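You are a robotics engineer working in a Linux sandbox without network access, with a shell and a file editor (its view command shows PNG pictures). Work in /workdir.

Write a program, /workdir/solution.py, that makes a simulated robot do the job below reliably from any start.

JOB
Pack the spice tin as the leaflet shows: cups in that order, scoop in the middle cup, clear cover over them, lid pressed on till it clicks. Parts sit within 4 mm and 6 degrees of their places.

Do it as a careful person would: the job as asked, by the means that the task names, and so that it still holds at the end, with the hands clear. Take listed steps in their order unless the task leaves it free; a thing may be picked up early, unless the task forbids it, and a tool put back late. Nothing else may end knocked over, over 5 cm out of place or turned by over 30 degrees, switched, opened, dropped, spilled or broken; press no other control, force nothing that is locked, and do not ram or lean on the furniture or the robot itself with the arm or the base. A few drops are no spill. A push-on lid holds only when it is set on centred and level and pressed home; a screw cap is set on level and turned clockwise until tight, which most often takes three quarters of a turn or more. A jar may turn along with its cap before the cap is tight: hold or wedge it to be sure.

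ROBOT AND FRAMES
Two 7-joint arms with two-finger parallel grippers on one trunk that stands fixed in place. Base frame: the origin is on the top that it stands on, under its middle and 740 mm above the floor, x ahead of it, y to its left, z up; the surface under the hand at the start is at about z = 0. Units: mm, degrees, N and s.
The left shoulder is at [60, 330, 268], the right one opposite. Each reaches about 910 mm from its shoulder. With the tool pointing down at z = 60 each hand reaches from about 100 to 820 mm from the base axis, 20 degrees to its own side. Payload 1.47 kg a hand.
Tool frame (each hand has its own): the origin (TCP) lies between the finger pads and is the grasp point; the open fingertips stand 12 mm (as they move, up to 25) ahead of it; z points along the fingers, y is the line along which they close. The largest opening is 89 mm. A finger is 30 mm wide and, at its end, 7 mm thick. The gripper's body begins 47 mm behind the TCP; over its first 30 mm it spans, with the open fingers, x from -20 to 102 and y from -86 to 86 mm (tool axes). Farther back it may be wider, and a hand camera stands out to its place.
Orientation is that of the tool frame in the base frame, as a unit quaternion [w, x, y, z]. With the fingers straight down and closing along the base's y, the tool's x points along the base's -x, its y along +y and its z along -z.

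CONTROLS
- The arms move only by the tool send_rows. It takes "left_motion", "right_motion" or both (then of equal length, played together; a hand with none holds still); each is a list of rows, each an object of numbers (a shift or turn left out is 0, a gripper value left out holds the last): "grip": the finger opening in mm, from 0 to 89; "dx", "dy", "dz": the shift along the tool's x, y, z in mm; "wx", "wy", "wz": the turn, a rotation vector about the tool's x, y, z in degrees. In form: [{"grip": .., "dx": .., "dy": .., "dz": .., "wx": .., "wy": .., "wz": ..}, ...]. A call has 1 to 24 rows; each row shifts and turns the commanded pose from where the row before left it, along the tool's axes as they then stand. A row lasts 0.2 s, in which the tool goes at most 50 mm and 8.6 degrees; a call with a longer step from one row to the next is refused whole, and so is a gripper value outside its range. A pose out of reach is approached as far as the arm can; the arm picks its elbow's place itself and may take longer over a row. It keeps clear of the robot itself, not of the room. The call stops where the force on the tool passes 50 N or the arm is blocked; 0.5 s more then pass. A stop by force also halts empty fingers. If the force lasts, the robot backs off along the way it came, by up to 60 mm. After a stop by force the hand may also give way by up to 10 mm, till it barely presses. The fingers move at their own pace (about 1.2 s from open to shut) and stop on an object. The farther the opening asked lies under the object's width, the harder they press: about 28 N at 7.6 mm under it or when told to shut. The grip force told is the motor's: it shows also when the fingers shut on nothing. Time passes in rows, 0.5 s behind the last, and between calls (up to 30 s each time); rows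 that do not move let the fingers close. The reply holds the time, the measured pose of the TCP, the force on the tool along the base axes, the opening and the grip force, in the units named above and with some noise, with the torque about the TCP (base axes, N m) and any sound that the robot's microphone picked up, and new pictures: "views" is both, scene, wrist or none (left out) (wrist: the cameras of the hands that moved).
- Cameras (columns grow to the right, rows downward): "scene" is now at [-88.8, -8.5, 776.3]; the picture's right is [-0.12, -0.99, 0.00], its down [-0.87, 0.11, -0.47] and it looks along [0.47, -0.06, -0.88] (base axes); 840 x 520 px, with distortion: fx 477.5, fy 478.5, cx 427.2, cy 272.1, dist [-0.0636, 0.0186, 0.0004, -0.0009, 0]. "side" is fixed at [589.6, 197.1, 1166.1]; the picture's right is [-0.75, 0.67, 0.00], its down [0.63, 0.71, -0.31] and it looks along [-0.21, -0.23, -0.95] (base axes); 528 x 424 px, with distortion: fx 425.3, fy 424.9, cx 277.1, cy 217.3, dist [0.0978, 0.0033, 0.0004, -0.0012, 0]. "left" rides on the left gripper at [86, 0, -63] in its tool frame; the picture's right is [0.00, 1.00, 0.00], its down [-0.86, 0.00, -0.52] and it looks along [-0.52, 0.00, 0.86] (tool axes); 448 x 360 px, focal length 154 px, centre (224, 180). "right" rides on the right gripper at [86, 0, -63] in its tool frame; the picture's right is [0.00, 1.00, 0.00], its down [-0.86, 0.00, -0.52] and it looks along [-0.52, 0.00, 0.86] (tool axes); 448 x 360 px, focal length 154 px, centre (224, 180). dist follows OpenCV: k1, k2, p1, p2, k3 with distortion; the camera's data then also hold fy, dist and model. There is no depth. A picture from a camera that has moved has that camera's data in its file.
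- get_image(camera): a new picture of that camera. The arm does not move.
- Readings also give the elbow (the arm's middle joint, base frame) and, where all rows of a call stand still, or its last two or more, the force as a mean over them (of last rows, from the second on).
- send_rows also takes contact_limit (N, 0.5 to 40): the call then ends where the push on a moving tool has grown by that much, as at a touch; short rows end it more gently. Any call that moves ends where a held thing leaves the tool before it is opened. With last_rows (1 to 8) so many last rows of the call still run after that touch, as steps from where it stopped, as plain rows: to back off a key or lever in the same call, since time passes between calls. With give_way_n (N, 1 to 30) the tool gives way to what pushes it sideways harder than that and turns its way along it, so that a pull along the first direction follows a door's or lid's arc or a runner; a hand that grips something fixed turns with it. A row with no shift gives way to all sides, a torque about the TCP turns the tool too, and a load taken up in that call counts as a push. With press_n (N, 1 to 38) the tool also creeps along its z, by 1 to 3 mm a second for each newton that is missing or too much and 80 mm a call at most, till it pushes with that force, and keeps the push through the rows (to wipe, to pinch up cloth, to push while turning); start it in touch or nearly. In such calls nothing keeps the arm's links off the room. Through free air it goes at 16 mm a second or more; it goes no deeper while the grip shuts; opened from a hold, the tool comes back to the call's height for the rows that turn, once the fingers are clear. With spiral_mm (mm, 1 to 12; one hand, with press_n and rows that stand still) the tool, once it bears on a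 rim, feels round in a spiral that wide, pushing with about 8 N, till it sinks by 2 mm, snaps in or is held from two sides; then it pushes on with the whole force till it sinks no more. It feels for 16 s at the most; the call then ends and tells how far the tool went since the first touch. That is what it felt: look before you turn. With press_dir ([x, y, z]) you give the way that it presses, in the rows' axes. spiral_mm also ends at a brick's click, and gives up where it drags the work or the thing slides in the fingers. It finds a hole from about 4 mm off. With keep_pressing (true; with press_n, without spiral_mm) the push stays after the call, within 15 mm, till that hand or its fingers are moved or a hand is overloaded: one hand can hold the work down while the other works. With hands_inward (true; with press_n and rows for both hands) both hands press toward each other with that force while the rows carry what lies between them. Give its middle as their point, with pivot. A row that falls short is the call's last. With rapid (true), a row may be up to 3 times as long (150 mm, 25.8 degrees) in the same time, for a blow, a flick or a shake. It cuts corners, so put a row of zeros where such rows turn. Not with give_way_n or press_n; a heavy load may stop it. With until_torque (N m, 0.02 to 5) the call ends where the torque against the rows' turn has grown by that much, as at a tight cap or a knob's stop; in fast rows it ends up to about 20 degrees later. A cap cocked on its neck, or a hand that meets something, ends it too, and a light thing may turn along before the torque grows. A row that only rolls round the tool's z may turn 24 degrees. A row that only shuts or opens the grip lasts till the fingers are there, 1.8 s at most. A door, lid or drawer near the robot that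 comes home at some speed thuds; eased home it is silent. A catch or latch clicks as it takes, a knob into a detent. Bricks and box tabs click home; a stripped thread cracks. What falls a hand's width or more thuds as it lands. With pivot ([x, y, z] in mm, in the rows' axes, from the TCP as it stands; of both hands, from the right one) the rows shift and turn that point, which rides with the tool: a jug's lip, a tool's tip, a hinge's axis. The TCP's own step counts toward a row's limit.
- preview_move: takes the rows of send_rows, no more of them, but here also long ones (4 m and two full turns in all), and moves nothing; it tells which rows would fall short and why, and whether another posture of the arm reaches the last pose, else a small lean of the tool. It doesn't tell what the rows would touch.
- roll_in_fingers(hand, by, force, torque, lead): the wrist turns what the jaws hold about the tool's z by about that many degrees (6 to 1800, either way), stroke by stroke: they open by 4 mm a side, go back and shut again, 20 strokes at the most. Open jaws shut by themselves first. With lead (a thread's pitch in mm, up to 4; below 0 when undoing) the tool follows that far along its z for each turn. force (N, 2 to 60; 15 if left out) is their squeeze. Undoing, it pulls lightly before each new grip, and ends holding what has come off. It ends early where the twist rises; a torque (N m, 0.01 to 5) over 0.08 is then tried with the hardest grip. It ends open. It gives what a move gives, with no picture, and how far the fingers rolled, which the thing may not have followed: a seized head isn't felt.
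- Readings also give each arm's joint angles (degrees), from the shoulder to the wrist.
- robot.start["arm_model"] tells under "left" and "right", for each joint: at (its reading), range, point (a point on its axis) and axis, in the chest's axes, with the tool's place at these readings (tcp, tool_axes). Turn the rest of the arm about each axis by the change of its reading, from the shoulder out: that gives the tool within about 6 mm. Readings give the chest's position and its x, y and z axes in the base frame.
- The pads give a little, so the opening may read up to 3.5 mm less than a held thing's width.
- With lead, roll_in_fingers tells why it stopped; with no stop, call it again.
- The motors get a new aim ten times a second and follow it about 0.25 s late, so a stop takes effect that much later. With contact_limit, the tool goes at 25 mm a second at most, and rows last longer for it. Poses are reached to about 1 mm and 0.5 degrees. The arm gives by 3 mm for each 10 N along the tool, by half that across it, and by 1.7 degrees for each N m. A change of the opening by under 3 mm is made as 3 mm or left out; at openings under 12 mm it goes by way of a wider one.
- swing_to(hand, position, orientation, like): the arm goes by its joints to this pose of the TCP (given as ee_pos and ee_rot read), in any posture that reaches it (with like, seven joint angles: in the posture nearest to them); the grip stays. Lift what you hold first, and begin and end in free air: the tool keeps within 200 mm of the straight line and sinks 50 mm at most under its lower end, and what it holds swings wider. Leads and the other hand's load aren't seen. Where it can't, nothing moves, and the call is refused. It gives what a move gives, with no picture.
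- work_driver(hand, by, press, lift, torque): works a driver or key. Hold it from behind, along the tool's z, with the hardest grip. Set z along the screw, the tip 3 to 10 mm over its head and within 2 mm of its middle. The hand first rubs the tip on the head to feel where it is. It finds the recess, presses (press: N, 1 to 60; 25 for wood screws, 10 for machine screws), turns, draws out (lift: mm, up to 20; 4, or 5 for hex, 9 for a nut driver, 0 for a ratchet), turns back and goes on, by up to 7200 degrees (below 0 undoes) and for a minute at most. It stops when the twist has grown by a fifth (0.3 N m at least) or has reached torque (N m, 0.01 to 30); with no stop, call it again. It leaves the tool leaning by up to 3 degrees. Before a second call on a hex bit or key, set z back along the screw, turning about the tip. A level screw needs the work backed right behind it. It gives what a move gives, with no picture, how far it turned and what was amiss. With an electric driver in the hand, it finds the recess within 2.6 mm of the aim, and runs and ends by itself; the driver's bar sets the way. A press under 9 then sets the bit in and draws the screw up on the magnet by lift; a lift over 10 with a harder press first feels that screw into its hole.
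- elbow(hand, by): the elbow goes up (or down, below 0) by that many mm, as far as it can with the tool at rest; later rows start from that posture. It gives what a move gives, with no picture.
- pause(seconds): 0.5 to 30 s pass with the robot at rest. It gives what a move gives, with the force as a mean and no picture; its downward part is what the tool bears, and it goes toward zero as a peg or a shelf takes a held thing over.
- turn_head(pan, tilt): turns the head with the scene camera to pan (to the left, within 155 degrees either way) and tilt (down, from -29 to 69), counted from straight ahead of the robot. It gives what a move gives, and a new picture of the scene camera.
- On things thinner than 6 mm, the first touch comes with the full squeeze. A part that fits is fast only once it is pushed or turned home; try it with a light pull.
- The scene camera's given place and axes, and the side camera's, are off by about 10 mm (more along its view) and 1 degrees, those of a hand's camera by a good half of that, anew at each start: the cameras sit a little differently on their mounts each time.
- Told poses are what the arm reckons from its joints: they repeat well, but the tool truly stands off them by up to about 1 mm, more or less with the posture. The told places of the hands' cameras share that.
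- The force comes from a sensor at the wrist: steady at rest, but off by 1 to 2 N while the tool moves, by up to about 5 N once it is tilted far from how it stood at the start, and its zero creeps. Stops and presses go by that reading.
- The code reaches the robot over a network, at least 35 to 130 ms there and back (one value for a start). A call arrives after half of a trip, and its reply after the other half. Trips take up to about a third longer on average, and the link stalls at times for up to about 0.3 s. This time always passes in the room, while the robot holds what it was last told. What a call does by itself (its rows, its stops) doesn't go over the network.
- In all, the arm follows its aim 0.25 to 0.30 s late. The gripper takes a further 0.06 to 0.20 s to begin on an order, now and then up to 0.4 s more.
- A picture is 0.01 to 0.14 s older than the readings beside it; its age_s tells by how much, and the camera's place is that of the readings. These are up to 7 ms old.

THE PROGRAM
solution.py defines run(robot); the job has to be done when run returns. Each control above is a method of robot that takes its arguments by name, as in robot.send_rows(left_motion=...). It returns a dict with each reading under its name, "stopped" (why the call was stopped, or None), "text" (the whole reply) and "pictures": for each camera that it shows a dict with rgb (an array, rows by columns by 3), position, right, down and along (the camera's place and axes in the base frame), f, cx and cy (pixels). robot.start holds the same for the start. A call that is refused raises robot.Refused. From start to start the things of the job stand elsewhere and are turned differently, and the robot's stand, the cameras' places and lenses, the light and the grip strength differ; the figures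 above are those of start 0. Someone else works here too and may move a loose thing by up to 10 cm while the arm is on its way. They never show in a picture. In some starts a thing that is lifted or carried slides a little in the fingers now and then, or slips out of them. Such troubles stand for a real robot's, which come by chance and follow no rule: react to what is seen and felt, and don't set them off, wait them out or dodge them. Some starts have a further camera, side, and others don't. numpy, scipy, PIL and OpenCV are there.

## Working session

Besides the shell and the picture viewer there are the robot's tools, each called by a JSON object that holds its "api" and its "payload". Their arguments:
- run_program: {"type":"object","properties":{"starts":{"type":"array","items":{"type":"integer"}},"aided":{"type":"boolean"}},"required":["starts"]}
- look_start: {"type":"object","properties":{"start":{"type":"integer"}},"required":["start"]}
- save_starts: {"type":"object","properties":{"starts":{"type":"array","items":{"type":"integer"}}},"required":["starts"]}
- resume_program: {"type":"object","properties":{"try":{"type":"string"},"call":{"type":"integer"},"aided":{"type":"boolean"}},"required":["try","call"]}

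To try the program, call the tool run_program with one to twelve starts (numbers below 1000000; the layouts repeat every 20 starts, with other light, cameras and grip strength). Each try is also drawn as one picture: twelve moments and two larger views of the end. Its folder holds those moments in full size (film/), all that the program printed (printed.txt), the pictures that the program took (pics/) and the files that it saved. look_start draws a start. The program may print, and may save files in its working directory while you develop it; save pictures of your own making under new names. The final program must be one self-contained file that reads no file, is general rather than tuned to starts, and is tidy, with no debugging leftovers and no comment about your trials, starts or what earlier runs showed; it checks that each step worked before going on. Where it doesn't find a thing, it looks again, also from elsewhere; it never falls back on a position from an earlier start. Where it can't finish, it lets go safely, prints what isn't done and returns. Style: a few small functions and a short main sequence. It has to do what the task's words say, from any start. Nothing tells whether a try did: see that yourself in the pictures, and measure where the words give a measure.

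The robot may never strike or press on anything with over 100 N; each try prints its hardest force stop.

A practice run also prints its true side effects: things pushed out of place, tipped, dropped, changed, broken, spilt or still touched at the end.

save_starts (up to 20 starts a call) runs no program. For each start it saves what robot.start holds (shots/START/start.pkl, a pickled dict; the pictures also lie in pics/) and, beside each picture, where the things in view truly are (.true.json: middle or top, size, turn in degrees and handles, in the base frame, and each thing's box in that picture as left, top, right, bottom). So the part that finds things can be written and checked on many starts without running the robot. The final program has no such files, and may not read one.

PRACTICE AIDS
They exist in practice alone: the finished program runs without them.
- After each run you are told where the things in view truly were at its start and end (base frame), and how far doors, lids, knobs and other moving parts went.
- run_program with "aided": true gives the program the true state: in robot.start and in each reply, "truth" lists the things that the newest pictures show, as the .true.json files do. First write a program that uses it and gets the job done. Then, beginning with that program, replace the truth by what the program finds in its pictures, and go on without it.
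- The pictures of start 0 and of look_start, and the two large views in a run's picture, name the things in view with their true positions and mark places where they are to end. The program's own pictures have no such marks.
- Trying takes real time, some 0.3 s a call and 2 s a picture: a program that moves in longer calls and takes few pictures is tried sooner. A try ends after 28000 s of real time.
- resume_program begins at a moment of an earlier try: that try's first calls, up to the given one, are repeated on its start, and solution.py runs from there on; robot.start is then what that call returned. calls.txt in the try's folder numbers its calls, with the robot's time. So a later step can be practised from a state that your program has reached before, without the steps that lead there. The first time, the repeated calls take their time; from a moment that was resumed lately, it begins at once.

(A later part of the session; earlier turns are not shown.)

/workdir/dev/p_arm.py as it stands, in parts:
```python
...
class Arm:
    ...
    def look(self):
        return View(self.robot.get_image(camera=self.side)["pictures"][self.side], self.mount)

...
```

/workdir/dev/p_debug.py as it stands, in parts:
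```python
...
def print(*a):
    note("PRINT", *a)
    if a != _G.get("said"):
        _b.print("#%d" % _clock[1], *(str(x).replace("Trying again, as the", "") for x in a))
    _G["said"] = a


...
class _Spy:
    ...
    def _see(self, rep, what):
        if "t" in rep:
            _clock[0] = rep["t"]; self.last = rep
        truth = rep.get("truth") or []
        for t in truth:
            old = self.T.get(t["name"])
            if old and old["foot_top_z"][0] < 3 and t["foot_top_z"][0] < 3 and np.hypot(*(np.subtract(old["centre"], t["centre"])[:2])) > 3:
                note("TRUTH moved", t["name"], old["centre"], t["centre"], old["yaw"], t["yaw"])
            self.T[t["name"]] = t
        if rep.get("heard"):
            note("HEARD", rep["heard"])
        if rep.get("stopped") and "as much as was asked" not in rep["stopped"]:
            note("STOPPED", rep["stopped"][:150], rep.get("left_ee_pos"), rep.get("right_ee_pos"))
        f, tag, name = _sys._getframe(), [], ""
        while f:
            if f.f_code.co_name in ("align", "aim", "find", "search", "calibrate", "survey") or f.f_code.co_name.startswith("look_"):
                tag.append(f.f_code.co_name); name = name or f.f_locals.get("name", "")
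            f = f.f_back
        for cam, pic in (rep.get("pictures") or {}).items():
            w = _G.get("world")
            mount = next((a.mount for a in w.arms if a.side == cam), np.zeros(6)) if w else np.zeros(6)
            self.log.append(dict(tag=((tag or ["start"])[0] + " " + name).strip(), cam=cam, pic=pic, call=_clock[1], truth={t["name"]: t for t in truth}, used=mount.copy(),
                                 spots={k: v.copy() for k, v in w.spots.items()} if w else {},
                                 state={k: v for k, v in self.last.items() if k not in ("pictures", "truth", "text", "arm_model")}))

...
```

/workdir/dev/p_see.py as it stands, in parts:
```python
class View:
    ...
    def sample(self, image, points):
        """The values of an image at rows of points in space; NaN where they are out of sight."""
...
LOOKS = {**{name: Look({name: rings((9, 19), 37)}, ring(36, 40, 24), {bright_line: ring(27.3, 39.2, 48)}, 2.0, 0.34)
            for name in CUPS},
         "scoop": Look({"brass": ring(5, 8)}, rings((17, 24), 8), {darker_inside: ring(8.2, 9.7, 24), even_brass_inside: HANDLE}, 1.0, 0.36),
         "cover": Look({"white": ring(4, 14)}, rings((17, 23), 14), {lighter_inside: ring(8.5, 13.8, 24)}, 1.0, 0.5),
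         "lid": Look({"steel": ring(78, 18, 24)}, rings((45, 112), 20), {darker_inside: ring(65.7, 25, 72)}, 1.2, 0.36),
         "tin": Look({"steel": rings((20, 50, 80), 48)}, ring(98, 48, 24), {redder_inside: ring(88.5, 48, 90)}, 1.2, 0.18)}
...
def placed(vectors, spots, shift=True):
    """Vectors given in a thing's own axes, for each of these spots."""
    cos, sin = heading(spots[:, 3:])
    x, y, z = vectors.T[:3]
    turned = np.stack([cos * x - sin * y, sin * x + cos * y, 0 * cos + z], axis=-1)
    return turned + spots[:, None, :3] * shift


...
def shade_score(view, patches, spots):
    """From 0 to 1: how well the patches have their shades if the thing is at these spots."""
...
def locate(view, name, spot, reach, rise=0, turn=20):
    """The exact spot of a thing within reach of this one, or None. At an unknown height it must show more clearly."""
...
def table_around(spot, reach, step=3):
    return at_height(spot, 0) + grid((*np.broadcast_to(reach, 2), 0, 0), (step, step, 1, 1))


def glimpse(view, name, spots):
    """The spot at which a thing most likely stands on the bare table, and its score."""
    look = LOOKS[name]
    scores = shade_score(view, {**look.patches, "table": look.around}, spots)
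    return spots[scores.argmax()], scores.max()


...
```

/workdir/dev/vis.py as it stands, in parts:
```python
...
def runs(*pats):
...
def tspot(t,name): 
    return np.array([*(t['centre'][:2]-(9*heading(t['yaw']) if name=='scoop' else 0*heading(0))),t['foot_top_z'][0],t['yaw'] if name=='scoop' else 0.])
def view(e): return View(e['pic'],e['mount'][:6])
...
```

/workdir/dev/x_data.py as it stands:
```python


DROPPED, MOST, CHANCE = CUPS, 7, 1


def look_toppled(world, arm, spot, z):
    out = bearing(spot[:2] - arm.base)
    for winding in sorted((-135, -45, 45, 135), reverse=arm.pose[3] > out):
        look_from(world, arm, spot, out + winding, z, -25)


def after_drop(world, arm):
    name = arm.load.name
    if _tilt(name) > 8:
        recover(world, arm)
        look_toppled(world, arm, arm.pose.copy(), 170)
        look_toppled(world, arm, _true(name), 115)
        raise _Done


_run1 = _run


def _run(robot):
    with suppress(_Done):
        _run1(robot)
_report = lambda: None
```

{"api": "run_program", "payload": {"starts": [69,70,71,72,73,74,75,76,77,78,79,80], "aided": true}}

```text
start 69: the program ran to its end; ended at 415 s after 354 calls; force stops 0; side effects: none; picture: runs/032_start69/film.png
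truly, at the start (base frame, mm): round spice tin middle [340.0, 50.0, 24.0], turned -90.0 degrees; turmeric cup middle [426.0, 199.0, 20.0], turned -13.0 degrees; chilli powder cup middle [197.0, 453.0, 20.0], turned -116.0 degrees; mustard seed cup middle [425.0, -161.0, 20.0], turned -137.0 degrees; urad dal cup middle [103.0, 76.0, 20.0], turned -132.0 degrees; cumin seed cup middle [189.0, -30.0, 20.0], turned -137.0 degrees; fennel seed cup middle [287.0, -124.0, 20.0], turned 17.0 degrees; red lentil cup middle [234.0, 193.0, 20.0], turned 153.0 degrees; brass spice scoop middle [414.0, -81.0, 6.0], turned 126.0 degrees; clear inner cover middle [461.0, 408.0, 8.0], turned -151.0 degrees; spice tin lid middle [400.0, -348.0, 24.0], turned -80.0 degrees; leaflet middle [639.0, 52.0, 133.0], turned -89.0 degrees
truly, at the end (base frame, mm): round spice tin middle [340.0, 50.0, 24.0], turned -90.0 degrees; turmeric cup middle [345.0, 46.0, 30.0], turned 3.0 degrees; chilli powder cup middle [397.0, 50.0, 24.0], turned 170.0 degrees; mustard seed cup middle [368.0, 102.0, 24.0], turned -138.0 degrees; urad dal cup middle [312.0, 100.0, 24.0], turned 172.0 degrees; cumin seed cup middle [283.0, 49.0, 24.0], turned -136.0 degrees; fennel seed cup middle [311.0, -1.0, 24.0], turned 16.0 degrees; red lentil cup middle [369.0, 0.0, 24.0], turned -161.0 degrees; brass spice scoop middle [414.0, -81.0, 6.0], turned 126.0 degrees; clear inner cover middle [461.0, 408.0, 8.0], turned -151.0 degrees; spice tin lid middle [400.0, -348.0, 24.0], turned -80.0 degrees; leaflet middle [639.0, 52.0, 133.0], turned -89.0 degrees
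DROP turmeric at r 115 -> r 124 away 40 z 20.0 tilt 0
#269  turmeric has left the fingers.
DROP turmeric at r 63 -> r 59 away 19 z 50.0 tilt 0
DROP turmeric at r 30 -> r 40 away 41 z 64.0 tilt 0
DROP turmeric at r 19 -> r 6 away 5 z 30.0 tilt 84
END t 415 cpu 19.3

start 70: the program ran to its end; ended at 482 s after 418 calls; force stops 0; side effects: none; picture: runs/032_start70/film.png
truly, at the start (base frame, mm): round spice tin middle [324.0, -58.0, 24.0], turned -82.0 degrees; turmeric cup middle [133.0, -131.0, 20.0], turned -154.0 degrees; chilli powder cup middle [147.0, -34.0, 20.0], turned 49.0 degrees; mustard seed cup middle [273.0, -307.0, 20.0], turned 43.0 degrees; urad dal cup middle [85.0, 83.0, 20.0], turned -4.0 degrees; cumin seed cup middle [407.0, -260.0, 20.0], turned 173.0 degrees; fennel seed cup middle [237.0, 180.0, 20.0], turned 48.0 degrees; red lentil cup middle [23.0, 213.0, 20.0], turned 49.0 degrees; brass spice scoop middle [165.0, -316.0, 6.0], turned 160.0 degrees; clear inner cover middle [342.0, 384.0, 8.0], turned -129.0 degrees; spice tin lid middle [407.0, -525.0, 24.0], turned -140.0 degrees; leaflet middle [573.0, -63.0, 133.0], turned -93.0 degrees
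truly, at the end (base frame, mm): round spice tin middle [323.0, -58.0, 24.0], turned -82.0 degrees; turmeric cup middle [323.0, -59.0, 48.0], turned -171.0 degrees; chilli powder cup middle [382.0, -58.0, 24.0], turned 103.0 degrees; mustard seed cup middle [353.0, -9.0, 24.0], turned 48.0 degrees; urad dal cup middle [295.0, -10.0, 24.0], turned -79.0 degrees; cumin seed cup middle [266.0, -59.0, 24.0], turned -142.0 degrees; fennel seed cup middle [294.0, -108.0, 24.0], turned 49.0 degrees; red lentil cup middle [352.0, -109.0, 24.0], turned 49.0 degrees; brass spice scoop middle [165.0, -316.0, 6.0], turned 160.0 degrees; clear inner cover middle [342.0, 384.0, 8.0], turned -129.0 degrees; spice tin lid middle [407.0, -525.0, 24.0], turned -140.0 degrees; leaflet middle [573.0, -63.0, 133.0], turned -93.0 degrees
#208  mustard has been moved.
DROP turmeric at r 29 -> r 47 away 47 z 64.0 tilt 0
#276  turmeric has left the fingers.
DROP turmeric at r 23 -> r 39 away 38 z 64.0 tilt 0
DROP turmeric at r 18 -> r 40 away 40 z 64.0 tilt 0
DROP turmeric at r 19 -> r 41 away 41 z 64.0 tilt 0
DROP turmeric at r 20 -> r 33 away 33 z 64.0 tilt 0
DROP turmeric at r 16 -> r 30 away 29 z 64.0 tilt 0
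DROP turmeric at r 14 -> r 1 away 2 z 48.0 tilt 35
END t 481 cpu 21.5

start 71: the program ran to its end; ended at 255 s after 210 calls; force stops 0; side effects: none; picture: runs/032_start71/film.png
truly, at the start (base frame, mm): round spice tin middle [289.0, 55.0, 24.0], turned -87.0 degrees; turmeric cup middle [126.0, -86.0, 20.0], turned 67.0 degrees; chilli powder cup middle [135.0, 123.0, 20.0], turned 114.0 degrees; mustard seed cup middle [190.0, -209.0, 20.0], turned -155.0 degrees; urad dal cup middle [44.0, 193.0, 20.0], turned -83.0 degrees; cumin seed cup middle [262.0, -364.0, 20.0], turned -59.0 degrees; fennel seed cup middle [443.0, 200.0, 20.0], turned -105.0 degrees; red lentil cup middle [264.0, 328.0, 20.0], turned -153.0 degrees; brass spice scoop middle [310.0, -83.0, 6.0], turned -78.0 degrees; clear inner cover middle [377.0, 470.0, 8.0], turned 0.0 degrees; spice tin lid middle [508.0, -295.0, 24.0], turned -100.0 degrees; leaflet middle [603.0, 76.0, 133.0], turned -90.0 degrees
truly, at the end (base frame, mm): round spice tin middle [289.0, 56.0, 24.0], turned -87.0 degrees; turmeric cup middle [126.0, -86.0, 20.0], turned 67.0 degrees; chilli powder cup middle [135.0, 123.0, 20.0], turned 114.0 degrees; mustard seed cup middle [190.0, -209.0, 20.0], turned -155.0 degrees; urad dal cup middle [44.0, 193.0, 20.0], turned -83.0 degrees; cumin seed cup middle [276.0, 75.0, 30.0], turned 32.0 degrees; fennel seed cup middle [259.0, 6.0, 24.0], turned -103.0 degrees; red lentil cup middle [318.0, 8.0, 24.0], turned -154.0 degrees; brass spice scoop middle [310.0, -83.0, 6.0], turned -78.0 degrees; clear inner cover middle [377.0, 470.0, 8.0], turned 0.0 degrees; spice tin lid middle [508.0, -295.0, 24.0], turned -100.0 degrees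; leaflet middle [603.0, 76.0, 133.0], turned -90.0 degrees
DROP cumin at r 61 -> r 57 away 57 z 50.0 tilt 0
#144  cumin has left the fingers.
DROP cumin at r 50 -> r 50 away 33 z 64.0 tilt 0
DROP cumin at r 51 -> r 23 away 49 z 30.0 tilt 84
END t 255 cpu 15.0

start 72: the program ran to its end; ended at 97 s after 70 calls; force stops 0; side effects: none; picture: runs/032_start72/film.png
truly, at the start (base frame, mm): round spice tin middle [339.0, 8.0, 24.0], turned -86.0 degrees; turmeric cup middle [177.0, 69.0, 20.0], turned -70.0 degrees; chilli powder cup middle [368.0, 231.0, 20.0], turned -123.0 degrees; mustard seed cup middle [168.0, -43.0, 20.0], turned 91.0 degrees; urad dal cup middle [333.0, 343.0, 20.0], turned -147.0 degrees; cumin seed cup middle [383.0, -157.0, 20.0], turned -12.0 degrees; fennel seed cup middle [216.0, 181.0, 20.0], turned -121.0 degrees; red lentil cup middle [247.0, 265.0, 20.0], turned 91.0 degrees; brass spice scoop middle [248.0, -274.0, 6.0], turned 121.0 degrees; clear inner cover middle [402.0, 518.0, 8.0], turned 106.0 degrees; spice tin lid middle [396.0, -364.0, 24.0], turned 93.0 degrees; leaflet middle [653.0, -38.0, 133.0], turned -89.0 degrees
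truly, at the end (base frame, mm): round spice tin middle [339.0, 8.0, 24.0], turned -86.0 degrees; turmeric cup middle [177.0, 69.0, 20.0], turned -70.0 degrees; chilli powder cup middle [368.0, 231.0, 20.0], turned -123.0 degrees; mustard seed cup middle [168.0, -43.0, 20.0], turned 91.0 degrees; urad dal cup middle [333.0, 343.0, 20.0], turned -147.0 degrees; cumin seed cup middle [383.0, -157.0, 20.0], turned -12.0 degrees; fennel seed cup middle [216.0, 181.0, 20.0], turned -121.0 degrees; red lentil cup middle [247.0, 265.0, 20.0], turned 91.0 degrees; brass spice scoop middle [248.0, -274.0, 6.0], turned 121.0 degrees; clear inner cover middle [402.0, 518.0, 8.0], turned 106.0 degrees; spice tin lid middle [396.0, -364.0, 24.0], turned 93.0 degrees
#69 Giving up, as the left camera does not find the tin. Not packed: lentil, fennel, cumin, urad, mustard, chilli, turmeric, scoop, cover, lid.
END t 97 cpu 5.4

start 73: the program ran to its end; ended at 258 s after 225 calls; force stops 0; side effects: none; picture: runs/032_start73/film.png
truly, at the start (base frame, mm): round spice tin middle [387.0, 59.0, 24.0], turned 13.0 degrees; turmeric cup middle [128.0, 26.0, 20.0], turned 133.0 degrees; chilli powder cup middle [283.0, 305.0, 20.0], turned -82.0 degrees; mustard seed cup middle [425.0, -256.0, 20.0], turned 22.0 degrees; urad dal cup middle [119.0, 241.0, 20.0], turned 163.0 degrees; cumin seed cup middle [113.0, -172.0, 20.0], turned -161.0 degrees; fennel seed cup middle [490.0, 273.0, 20.0], turned 152.0 degrees; red lentil cup middle [209.0, 136.0, 20.0], turned 120.0 degrees; brass spice scoop middle [189.0, -170.0, 6.0], turned 25.0 degrees; clear inner cover middle [380.0, 501.0, 8.0], turned -126.0 degrees; spice tin lid middle [352.0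, -471.0, 24.0], turned -98.0 degrees; leaflet middle [646.0, -25.0, 133.0], turned -88.0 degrees
truly, at the end (base frame, mm): round spice tin middle [387.0, 59.0, 24.0], turned 13.0 degrees; turmeric cup middle [128.0, 26.0, 20.0], turned 133.0 degrees; chilli powder cup middle [283.0, 305.0, 20.0], turned -82.0 degrees; mustard seed cup middle [425.0, -256.0, 20.0], turned 22.0 degrees; urad dal cup middle [119.0, 241.0, 20.0], turned 163.0 degrees; cumin seed cup middle [254.0, 72.0, 26.0], turned -102.0 degrees; fennel seed cup middle [357.0, 9.0, 24.0], turned 152.0 degrees; red lentil cup middle [416.0, 9.0, 24.0], turned -180.0 degrees; brass spice scoop middle [189.0, -170.0, 6.0], turned 25.0 degrees; clear inner cover middle [380.0, 501.0, 8.0], turned -126.0 degrees; spice tin lid middle [352.0, -471.0, 24.0], turned -98.0 degrees; leaflet middle [646.0, -25.0, 133.0], turned -88.0 degrees
DROP cumin at r 140 -> r 153 away 52 z 20.0 tilt 0
#137  cumin has left the fingers.
DROP cumin at r 129 -> r 169 away 65 z 20.0 tilt 0
DROP cumin at r 85 -> r 133 away 76 z 20.0 tilt 0
DROP cumin at r 76 -> r 134 away 76 z 26.0 tilt 84
END t 258 cpu 9.1

start 74: the program ran to its end; ended at 265 s after 225 calls; force stops 0; side effects: none; picture: runs/032_start74/film.png
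truly, at the start (base frame, mm): round spice tin middle [353.0, -220.0, 24.0], turned -88.0 degrees; turmeric cup middle [411.0, -383.0, 20.0], turned 25.0 degrees; chilli powder cup middle [468.0, -17.0, 20.0], turned -97.0 degrees; mustard seed cup middle [299.0, -406.0, 20.0], turned -177.0 degrees; urad dal cup middle [183.0, -80.0, 20.0], turned 140.0 degrees; cumin seed cup middle [141.0, -174.0, 20.0], turned 1.0 degrees; fennel seed cup middle [343.0, -42.0, 20.0], turned -153.0 degrees; red lentil cup middle [345.0, 139.0, 20.0], turned -43.0 degrees; brass spice scoop middle [267.0, -565.0, 6.0], turned 180.0 degrees; clear inner cover middle [197.0, 149.0, 8.0], turned -177.0 degrees; spice tin lid middle [483.0, -641.0, 24.0], turned -60.0 degrees; leaflet middle [636.0, -121.0, 133.0], turned -85.0 degrees
truly, at the end (base frame, mm): round spice tin middle [353.0, -220.0, 24.0], turned -88.0 degrees; turmeric cup middle [411.0, -383.0, 20.0], turned 25.0 degrees; chilli powder cup middle [468.0, -17.0, 20.0], turned -97.0 degrees; mustard seed cup middle [299.0, -406.0, 20.0], turned -177.0 degrees; urad dal cup middle [183.0, -80.0, 20.0], turned 140.0 degrees; cumin seed cup middle [141.0, -174.0, 20.0], turned 1.0 degrees; fennel seed cup middle [343.0, -42.0, 20.0], turned -153.0 degrees; red lentil cup middle [392.0, -266.0, 30.0], turned 44.0 degrees; brass spice scoop middle [267.0, -565.0, 6.0], turned 180.0 degrees; clear inner cover middle [197.0, 149.0, 8.0], turned -177.0 degrees; spice tin lid middle [483.0, -641.0, 24.0], turned -60.0 degrees; leaflet middle [636.0, -121.0, 133.0], turned -85.0 degrees
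#64  lentil has left the fingers.
DROP lentil at r 134 -> r 183 away 84 z 20.0 tilt 0
DROP lentil at r 129 -> r 132 away 4 z 20.0 tilt 0
DROP lentil at r 127 -> r 142 away 24 z 20.0 tilt 0
DROP lentil at r 98 -> r 127 away 52 z 20.0 tilt 0
DROP lentil at r 74 -> r 60 away 10 z 30.0 tilt 84
END t 265 cpu 10.6

start 75: the program ran to its end; ended at 296 s after 273 calls; force stops 0; side effects: none; picture: runs/032_start75/film.png
truly, at the start (base frame, mm): round spice tin middle [243.0, 149.0, 24.0], turned 6.0 degrees; turmeric cup middle [473.0, -67.0, 20.0], turned -3.0 degrees; chilli powder cup middle [332.0, 302.0, 20.0], turned -2.0 degrees; mustard seed cup middle [191.0, -20.0, 20.0], turned -8.0 degrees; urad dal cup middle [409.0, 177.0, 20.0], turned 11.0 degrees; cumin seed cup middle [369.0, -61.0, 20.0], turned 87.0 degrees; fennel seed cup middle [448.0, 65.0, 20.0], turned -133.0 degrees; red lentil cup middle [165.0, 397.0, 20.0], turned 65.0 degrees; brass spice scoop middle [250.0, -190.0, 6.0], turned 19.0 degrees; clear inner cover middle [485.0, 630.0, 8.0], turned -30.0 degrees; spice tin lid middle [422.0, -222.0, 24.0], turned -79.0 degrees; leaflet middle [638.0, 189.0, 133.0], turned -86.0 degrees
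truly, at the end (base frame, mm): round spice tin middle [243.0, 150.0, 24.0], turned 6.0 degrees; turmeric cup middle [473.0, -67.0, 20.0], turned -3.0 degrees; chilli powder cup middle [332.0, 302.0, 20.0], turned -2.0 degrees; mustard seed cup middle [191.0, -20.0, 20.0], turned -8.0 degrees; urad dal cup middle [409.0, 177.0, 20.0], turned 11.0 degrees; cumin seed cup middle [213.0, 103.0, 54.0], turned 106.0 degrees; fennel seed cup middle [213.0, 105.0, 24.0], turned -131.0 degrees; red lentil cup middle [272.0, 99.0, 24.0], turned 65.0 degrees; brass spice scoop middle [250.0, -190.0, 6.0], turned 19.0 degrees; clear inner cover middle [485.0, 630.0, 8.0], turned -30.0 degrees; spice tin lid middle [422.0, -222.0, 24.0], turned -79.0 degrees; leaflet middle [638.0, 189.0, 133.0], turned -86.0 degrees
DROP cumin at r 134 -> r 159 away 67 z 20.0 tilt 0
#139  cumin has left the fingers.
DROP cumin at r 53 -> r 57 away 57 z 50.0 tilt 0
DROP cumin at r 49 -> r 55 away 57 z 50.0 tilt 0
DROP cumin at r 49 -> r 56 away 57 z 50.0 tilt 0
DROP cumin at r 49 -> r 55 away 56 z 50.0 tilt 0
DROP cumin at r 48 -> r 56 away 55 z 54.0 tilt 11
END t 296 cpu 12.6

start 76: the program ran to its end; ended at 762 s after 750 calls; force stops 0; side effects: none; picture: runs/032_start76/film.png
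truly, at the start (base frame, mm): round spice tin middle [341.0, 0.0, 24.0], turned -90.0 degrees; turmeric cup middle [83.0, -84.0, 20.0], turned 62.0 degrees; chilli powder cup middle [273.0, 200.0, 20.0], turned -20.0 degrees; mustard seed cup middle [369.0, -199.0, 20.0], turned -125.0 degrees; urad dal cup middle [159.0, 171.0, 20.0], turned -146.0 degrees; cumin seed cup middle [200.0, -108.0, 20.0], turned -172.0 degrees; fennel seed cup middle [409.0, 144.0, 20.0], turned 20.0 degrees; red lentil cup middle [59.0, 226.0, 20.0], turned 96.0 degrees; brass spice scoop middle [299.0, -300.0, 6.0], turned 116.0 degrees; clear inner cover middle [323.0, 485.0, 8.0], turned -22.0 degrees; spice tin lid middle [321.0, -454.0, 24.0], turned -74.0 degrees; leaflet middle [585.0, 61.0, 133.0], turned -86.0 degrees
truly, at the end (base frame, mm): round spice tin middle [341.0, 0.0, 24.0], turned -90.0 degrees; turmeric cup middle [83.0, -84.0, 20.0], turned 62.0 degrees; chilli powder cup middle [273.0, 200.0, 20.0], turned -20.0 degrees; mustard seed cup middle [369.0, -199.0, 20.0], turned -125.0 degrees; urad dal cup middle [159.0, 171.0, 20.0], turned -146.0 degrees; cumin seed cup middle [200.0, -108.0, 20.0], turned -172.0 degrees; fennel seed cup middle [271.0, 94.0, 29.0], turned -25.0 degrees; red lentil cup middle [370.0, -50.0, 24.0], turned 81.0 degrees; brass spice scoop middle [299.0, -300.0, 6.0], turned 116.0 degrees; clear inner cover middle [323.0, 485.0, 8.0], turned -22.0 degrees; spice tin lid middle [321.0, -454.0, 24.0], turned -74.0 degrees
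#109  fennel has left the fingers.
#191  fennel is nowhere to be seen.
#747 Giving up, as the fennel does not get to its place. Not packed: fennel, cumin, urad, mustard, chilli, turmeric, scoop, cover, lid.
END t 762 cpu 38.9

start 77: the program ran to its end; ended at 606 s after 534 calls; force stops 0; side effects: none; picture: runs/032_start77/film.png
truly, at the start (base frame, mm): round spice tin middle [340.0, 0.0, 24.0], turned -90.0 degrees; turmeric cup middle [287.0, -173.0, 20.0], turned 85.0 degrees; chilli powder cup middle [127.0, 132.0, 20.0], turned 92.0 degrees; mustard seed cup middle [481.0, -151.0, 20.0], turned -113.0 degrees; urad dal cup middle [460.0, 195.0, 20.0], turned 21.0 degrees; cumin seed cup middle [481.0, 33.0, 20.0], turned 76.0 degrees; fennel seed cup middle [120.0, -19.0, 20.0], turned -59.0 degrees; red lentil cup middle [200.0, 285.0, 20.0], turned -92.0 degrees; brass spice scoop middle [465.0, -74.0, 6.0], turned 69.0 degrees; clear inner cover middle [428.0, 372.0, 8.0], turned -168.0 degrees; spice tin lid middle [333.0, -402.0, 24.0], turned 159.0 degrees; leaflet middle [645.0, 10.0, 133.0], turned -91.0 degrees
truly, at the end (base frame, mm): round spice tin middle [339.0, -1.0, 24.0], turned -90.0 degrees; turmeric cup middle [339.0, -2.0, 24.0], turned 86.0 degrees; chilli powder cup middle [398.0, -1.0, 24.0], turned 93.0 degrees; mustard seed cup middle [366.0, 51.0, 24.0], turned -110.0 degrees; urad dal cup middle [308.0, 49.0, 24.0], turned 19.0 degrees; cumin seed cup middle [279.0, -1.0, 24.0], turned 0.0 degrees; fennel seed cup middle [311.0, -50.0, 24.0], turned -29.0 degrees; red lentil cup middle [368.0, -50.0, 24.0], turned -91.0 degrees; brass spice scoop middle [338.0, -3.0, 36.0], turned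 -90.0 degrees; clear inner cover middle [338.0, -1.0, 52.0], turned -166.0 degrees; spice tin lid middle [339.0, -1.0, 63.0], turned 159.0 degrees
DROP cumin at r 126 -> r 197 away 96 z 20.0 tilt 0
#176  cumin has left the fingers.
DROP cumin at r 123 -> r 120 away 44 z 20.0 tilt 0
DROP cumin at r 107 -> r 118 away 24 z 20.0 tilt 0
DROP cumin at r 106 -> r 118 away 25 z 20.0 tilt 0
DROP cumin at r 106 -> r 124 away 30 z 20.0 tilt 0
DROP cumin at r 105 -> r 133 away 50 z 20.0 tilt 0
DROP cumin at r 123 -> r 138 away 38 z 20.0 tilt 0
#355  mustard has been moved.
END t 606 cpu 20.0

start 78: the program ran to its end; ended at 909 s after 755 calls; force stops 0; side effects: none; picture: runs/032_start78/film.png
truly, at the start (base frame, mm): round spice tin middle [321.0, -21.0, 24.0], turned -79.0 degrees; turmeric cup middle [150.0, -103.0, 20.0], turned 154.0 degrees; chilli powder cup middle [166.0, 62.0, 20.0], turned 27.0 degrees; mustard seed cup middle [291.0, -218.0, 20.0], turned 61.0 degrees; urad dal cup middle [481.0, 125.0, 20.0], turned -21.0 degrees; cumin seed cup middle [416.0, -197.0, 20.0], turned 73.0 degrees; fennel seed cup middle [364.0, 181.0, 20.0], turned -83.0 degrees; red lentil cup middle [216.0, 204.0, 20.0], turned 21.0 degrees; brass spice scoop middle [505.0, 48.0, 6.0], turned -58.0 degrees; clear inner cover middle [334.0, 452.0, 8.0], turned -179.0 degrees; spice tin lid middle [371.0, -439.0, 24.0], turned -92.0 degrees; leaflet middle [639.0, -15.0, 133.0], turned -89.0 degrees
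truly, at the end (base frame, mm): round spice tin middle [321.0, -21.0, 24.0], turned -79.0 degrees; turmeric cup middle [150.0, -103.0, 20.0], turned 154.0 degrees; chilli powder cup middle [388.0, 9.0, 67.0], turned -114.0 degrees; mustard seed cup middle [350.0, 30.0, 24.0], turned 59.0 degrees; urad dal cup middle [292.0, 30.0, 24.0], turned -21.0 degrees; cumin seed cup middle [263.0, -20.0, 24.0], turned 76.0 degrees; fennel seed cup middle [293.0, -72.0, 24.0], turned -84.0 degrees; red lentil cup middle [351.0, -70.0, 24.0], turned 21.0 degrees; brass spice scoop middle [505.0, 48.0, 6.0], turned -58.0 degrees; clear inner cover middle [334.0, 452.0, 8.0], turned -179.0 degrees; spice tin lid middle [371.0, -439.0, 24.0], turned -92.0 degrees
DROP chilli at r 118 -> r 126 away 47 z 20.0 tilt 0
#217  chilli has left the fingers.
DROP chilli at r 66 -> r 73 away 33 z 67.0 tilt 8
#308  chilli is nowhere to be seen.
#752 Giving up, as the chilli does not get to its place. Not packed: chilli, turmeric, scoop, cover, lid.
END t 908 cpu 36.1

start 79: the program ran to its end; ended at 403 s after 329 calls; force stops 0; side effects: none; picture: runs/032_start79/film.png
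truly, at the start (base frame, mm): round spice tin middle [334.0, 197.0, 24.0], turned -2.0 degrees; turmeric cup middle [129.0, 38.0, 20.0], turned 107.0 degrees; chilli powder cup middle [282.0, 336.0, 20.0], turned 89.0 degrees; mustard seed cup middle [334.0, -65.0, 20.0], turned -30.0 degrees; urad dal cup middle [205.0, 351.0, 20.0], turned 94.0 degrees; cumin seed cup middle [168.0, 226.0, 20.0], turned -90.0 degrees; fennel seed cup middle [144.0, 508.0, 20.0], turned -55.0 degrees; red lentil cup middle [409.0, 359.0, 20.0], turned -116.0 degrees; brass spice scoop middle [205.0, -166.0, 6.0], turned 1.0 degrees; clear inner cover middle [443.0, 609.0, 8.0], turned -29.0 degrees; spice tin lid middle [614.0, -117.0, 24.0], turned -30.0 degrees; leaflet middle [620.0, 242.0, 133.0], turned -95.0 degrees
truly, at the end (base frame, mm): round spice tin middle [334.0, 197.0, 24.0], turned -2.0 degrees; turmeric cup middle [129.0, 38.0, 20.0], turned 107.0 degrees; chilli powder cup middle [471.0, 211.0, 26.0], turned -64.0 degrees; mustard seed cup middle [362.0, 248.0, 24.0], turned -30.0 degrees; urad dal cup middle [304.0, 247.0, 24.0], turned 95.0 degrees; cumin seed cup middle [276.0, 197.0, 24.0], turned -91.0 degrees; fennel seed cup middle [305.0, 146.0, 24.0], turned -55.0 degrees; red lentil cup middle [364.0, 148.0, 24.0], turned -116.0 degrees; brass spice scoop middle [205.0, -166.0, 6.0], turned 1.0 degrees; clear inner cover middle [443.0, 609.0, 8.0], turned -29.0 degrees; spice tin lid middle [614.0, -117.0, 24.0], turned -30.0 degrees; leaflet middle [620.0, 242.0, 133.0], turned -95.0 degrees
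DROP chilli at r 103 -> r 119 away 43 z 20.0 tilt 0
#265  chilli has left the fingers.
DROP chilli at r 126 -> r 140 away 30 z 20.0 tilt 0
DROP chilli at r 78 -> r 138 away 81 z 26.0 tilt 84
END t 402 cpu 13.5

start 80: the program ran to its end; ended at 282 s after 234 calls; force stops 0; side effects: none; picture: runs/032_start80/film.png
truly, at the start (base frame, mm): round spice tin middle [366.0, -75.0, 24.0], turned -102.0 degrees; turmeric cup middle [183.0, -229.0, 20.0], turned -16.0 degrees; chilli powder cup middle [129.0, -114.0, 20.0], turned -146.0 degrees; mustard seed cup middle [171.0, -409.0, 20.0], turned 69.0 degrees; urad dal cup middle [343.0, 134.0, 20.0], turned 117.0 degrees; cumin seed cup middle [322.0, -301.0, 20.0], turned -79.0 degrees; fennel seed cup middle [154.0, 257.0, 20.0], turned 45.0 degrees; red lentil cup middle [432.0, 103.0, 20.0], turned -178.0 degrees; brass spice scoop middle [555.0, -297.0, 6.0], turned -157.0 degrees; clear inner cover middle [483.0, 371.0, 8.0], turned -44.0 degrees; spice tin lid middle [432.0, -475.0, 24.0], turned -20.0 degrees; leaflet middle [623.0, -42.0, 133.0], turned -81.0 degrees
truly, at the end (base frame, mm): round spice tin middle [366.0, -75.0, 24.0], turned -102.0 degrees; turmeric cup middle [183.0, -229.0, 20.0], turned -16.0 degrees; chilli powder cup middle [129.0, -114.0, 20.0], turned -146.0 degrees; mustard seed cup middle [171.0, -409.0, 20.0], turned 69.0 degrees; urad dal cup middle [341.0, 41.0, 30.0], turned 137.0 degrees; cumin seed cup middle [308.0, -74.0, 24.0], turned -77.0 degrees; fennel seed cup middle [338.0, -124.0, 24.0], turned 45.0 degrees; red lentil cup middle [395.0, -125.0, 24.0], turned -178.0 degrees; brass spice scoop middle [555.0, -297.0,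 6.0], turned -157.0 degrees; clear inner cover middle [483.0, 371.0, 8.0], turned -44.0 degrees; spice tin lid middle [432.0, -475.0, 24.0], turned -20.0 degrees; leaflet middle [623.0, -42.0, 133.0], turned -81.0 degrees
DROP urad at r 157 -> r 126 away 6 z 20.0 tilt 0
#187  urad has left the fingers.
DROP urad at r 90 -> r 119 away 48 z 30.0 tilt 41
END t 282 cpu 15.6
```

```bash
cd /workdir
sed 's/array//g; s/  */ /g' runs/032_start72/notes.txt | cut -c1-170 | head -40; cd dev; python logs.py 032_start72; python logs.py 032_start72 0.75 5 calib
```

```text
 1.4 #1 follow left [ 432.5 165.5 380. -180. -0.1] miss [-0.2 0.6 0. ] 88.8
 2.7 #2 follow right [ 363.9 -145.3 380. 180. 0. ] miss [-0.5 0.3 -0.3] 88.8
 13.6 #8 SEARCH {'tin': 32}
 22.8 #11 follow left [ 361.8 65. 250. -105. 0. ] miss [-1.1 -0.5 0.2] 88.8
 25.1 #14 follow left [ 231.1 -24.3 140. -141. 0. ] miss [ 0.9 -0.2 -0.2] 88.8
 28.2 #17 follow left [250. -74.3 175. -86. 0. ] miss [0.4 0.2 0.1] 88.8
 31.0 #20 follow left [246.3 -23.9 140. -36. 0. ] miss [ 0.3 0. -0.1] 88.8
 33.8 #23 follow left [195.5 -82. 115. 9. 0. ] miss [ 0.2 -0.3 0.7] 88.8
 33.8 #24 MOUNT 5 [0. 0. 0. 0. 0. 0.] tin err [-99. -83. 0. 0.] worst inf
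 36.0 #25 follow left [195.5 -82. 150. 9. 0. ] miss [-0.5 0.2 -0.1] 88.8
 41.1 #27 follow left [250. 620. 380. 90. 0.] miss [-0.8 0. 1.7] 88.8
 41.1 #28 SEARCH {'tin': 30}
 49.8 #31 follow left [ 358. 64.9 250. -105.4 0. ] miss [ 0.6 0.6 -0.1] 88.8
 52.1 #34 follow left [ 239.3 8.1 140. -137.8 0. ] miss [-0. 0.2 -0.4] 88.8
 55.3 #37 follow left [260.9 -40.8 175. -82.8 0. ] miss [0.6 0.7 0.3] 88.8
 58.0 #40 follow left [254.4 9.4 140. -32.8 0. ] miss [-0.4 -0.2 -0.3] 88.8
 60.8 #43 follow left [207. -51.5 115. 12.2 0. ] miss [-0.4 0.1 0. ] 88.8
 60.8 #44 MOUNT 5 [0. 0. 0. 0. 0. 0.] tin err [-88. -50. 0. 0.] worst inf
 63.1 #45 follow left [207. -51.5 150. 12.2 0. ] miss [ 0.1 -0.1 0.6] 88.8
 68.0 #47 follow left [250. 620. 380. 90. 0.] miss [ 2. -0.2 0.7] 88.8
 68.0 #48 SEARCH {'tin': 28}
 76.6 #51 follow left [ 366. 56.9 250. -105.4 0. ] miss [ 1.1 -0.7 1. ] 88.8
 79.0 #54 follow left [ 241.2 6.1 140. -137.7 0. ] miss [-0.2 0.9 -0.9] 88.8
 82.1 #57 follow left [262.9 -42.7 175. -82.7 0. ] miss [ 0.2 -0.3 0.6] 88.8
 84.8 #60 follow left [256.3 7.4 140. -32.7 0. ] miss [ 0. -0.4 -1. ] 88.8
 87.6 #63 follow left [209. -53.6 115. 12.3 0. ] miss [-0.5 0.1 0.7] 88.8
 87.6 #64 MOUNT 5 [0. 0. 0. 0. 0. 0.] tin err [-86. -52. 0. 0.] worst inf
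 89.7 #65 follow left [209. -53.6 150. 12.3 0. ] miss [ 0.8 -0.1 0.2] 88.8
 94.6 #67 follow left [250. 620. 380. 90. 0.] miss [ 1. 0.6 -0.9] 88.8
 96.6 #69 SEARCH {'tin': 32}
 96.6 #69 PRINT Giving up, as the left camera does not find the tin. Not packed: lentil, fennel, cumin, urad, mustard, chilli, turmeric, scoop, cover, lid.
[(0, 'start', 's'), (0, 'start', 'r'), (0, 'start', 'l'), (0, 'start', 's'), (7, 'survey', 's'), (8, 'search', 's'), (12, 'look_from', 'l'), (15, 'look_from', 'l'), (18, 'look_from', 'l'), (21, 'look_from', 'l'), (24, 'look_from', 'l'), (28, 'search', 's'), (32, 'look_from', 'l'), (35, 'look_from', 'l'), (38, 'look_from', 'l'), (41, 'look_from', 'l'), (44, 'look_from', 'l'), (48, 'search', 's'), (52, 'look_from', 'l'), (55, 'look_from', 'l'), (58, 'look_from', 'l'), (61, 'look_from', 'l'), (64, 'look_from', 'l'), (69, 'search', 's'), (70, 'start', 's')]Traceback (most recent call last):
  File "/workdir/dev/logs.py", line 21, in <module>
    mont([e['pic']['rgb'][::-1,::-1,::-1] if e['cam']!='scene' else e['pic']['rgb'][:,:,::-1] for e in E],int(sys.argv[3]),'/workdir/view/a.png',float(sys.argv[2]),['%d %s'%(e['call'],e['tag']) for e in E])
    ~~~~^^^^^^^^^^^^^^^^^^^^^^^^^^^^^^^^^^^^^^^^^^^^^^^^^^^^^^^^^^^^^^^^^^^^^^^^^^^^^^^^^^^^^^^^^^^^^^^^^^^^^^^^^^^^^^^^^^^^^^^^^^^^^^^^^^^^^^^^^^^^^^^^^^^^^^^^^^^^^^^^^^^^^^^^^^^^^^^^^^^^^^^^^^^^^^^^^^^^^^
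  File "/workdir/dev/logs.py", line 11, in mont
    H=max(i.shape[0] for i in ims);W=max(i.shape[1] for i in ims)
ValueError: max() iterable argument is empty
```

View /workdir/view/a.png

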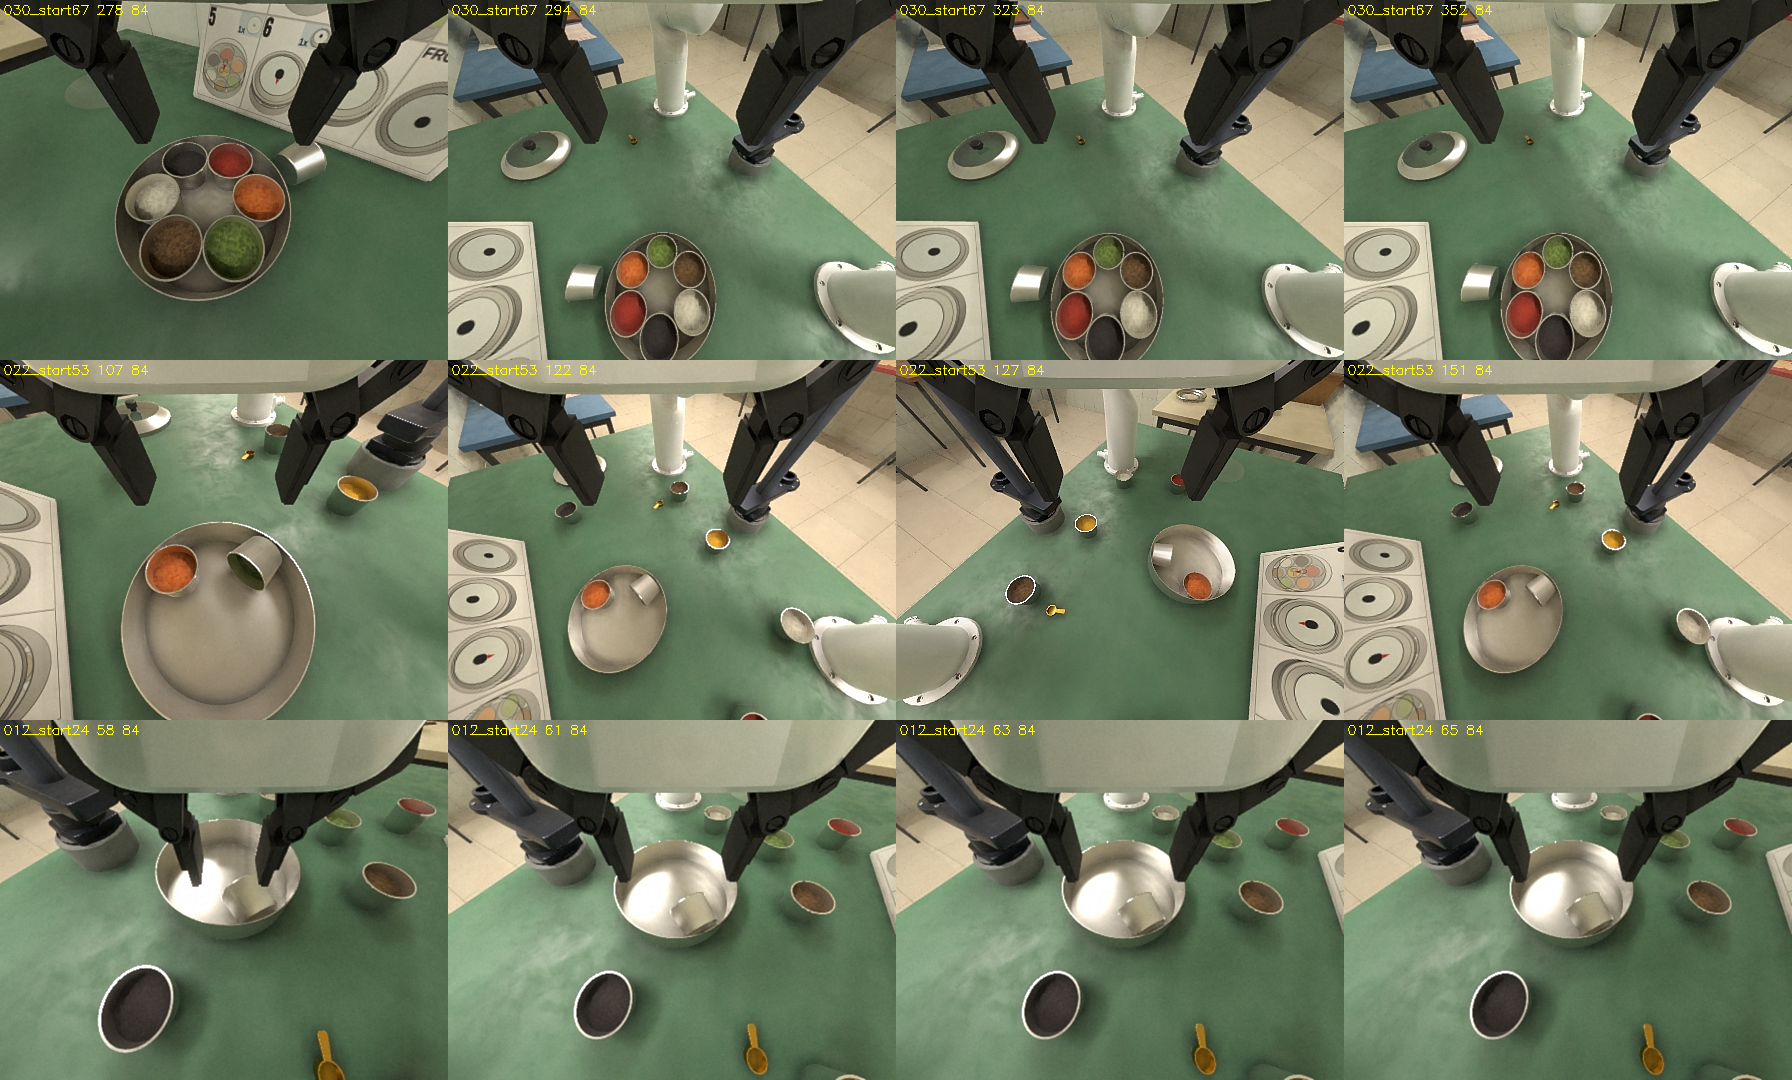

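```bash
cd /workdir/dev; sed -i 's/or f.f_code.co_name.startswith("look_"):/or f.f_code.co_name.startswith("look_") and f.f_code.co_name != "look_from":/' p_debug.py; python logs.py 032_start72 0.8 3 12,15,18,21,24,32; python - <<'E'
from vis import *
for b,L in runs('032_start72'):
    for e in L[5:11]:
        v=view(e); t=tspot(e['T']['tin'],'tin'); look=LOOKS['tin']
        P=placed(look.patches['steel'],t[None]); s=v.sample(v.shades,P)[0]
        g=glimpse(v,'tin',table_around(t,120))
        red,green,blue=np.log(np.float32(e['pic']['rgb'])+6).transpose(2,0,1)
        tb=green-np.maximum(red,blue)>0.12
        print(e['call'],'shade',np.nanmedian(s,0),np.nanstd(s,0),'glimpse',g[0]-t,round(g[1],2),'true',shade_score(v,look.patches,t[None]),shade_score(v,{'table':look.around},t[None]),'table frac %.2f'%tb.mean(),np.median(e['pic']['rgb'][tb],0), locate(v,'tin',t,15,32))
E
```

```text
8 shade [0.33 0.08 0.29] [0.1  0.05 0.24] glimpse [15. 27.  0.  0.] 0.71 true [0.73] [0.6] table frac 0.41 [62. 87. 62.] None
12 shade [ 0.36 -0.34  4.77] [0.04 0.06 0.17] glimpse [-99.  -3.   0.   0.] 0.0 true [0.] [0.] table frac 0.00 [nan nan nan] [349.89  13.25  -0.14   0.  ]
15 shade [ 0.35 -0.35  4.86] [0.02 0.05 0.33] glimpse [-12. 111.   0.   0.] 0.0 true [0.] [0.] table frac 0.00 [nan nan nan] None
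18 shade [ 0.35 -0.35  4.9 ] [0.03 0.05 0.26] glimpse [ 72. 105.   0.   0.] 0.0 true [0.] [0.] table frac 0.00 [nan nan nan] [342.81  10.65   7.22   0.  ]
21 shade [ 0.36 -0.36  4.78] [0.02 0.04 0.16] glimpse [-81. 117.   0.   0.] 0.0 true [0.] [0.] table frac 0.00 [nan nan nan] [336.92  15.96   2.4    0.  ]
24 shade [ 0.37 -0.4   4.7 ] [0.01 0.01 0.13] glimpse [-108.  -93.    0.    0.] 0.0 true [0.] [0.] table frac 0.00 [nan nan nan] None
numpy/_core/fromnumeric.py:3860: RuntimeWarning: Mean of empty slice.
  return _methods._mean(a, axis=axis, dtype=dtype,
numpy/_core/_methods.py:136: RuntimeWarning: invalid value encountered in divide
  ret = um.true_divide(
```

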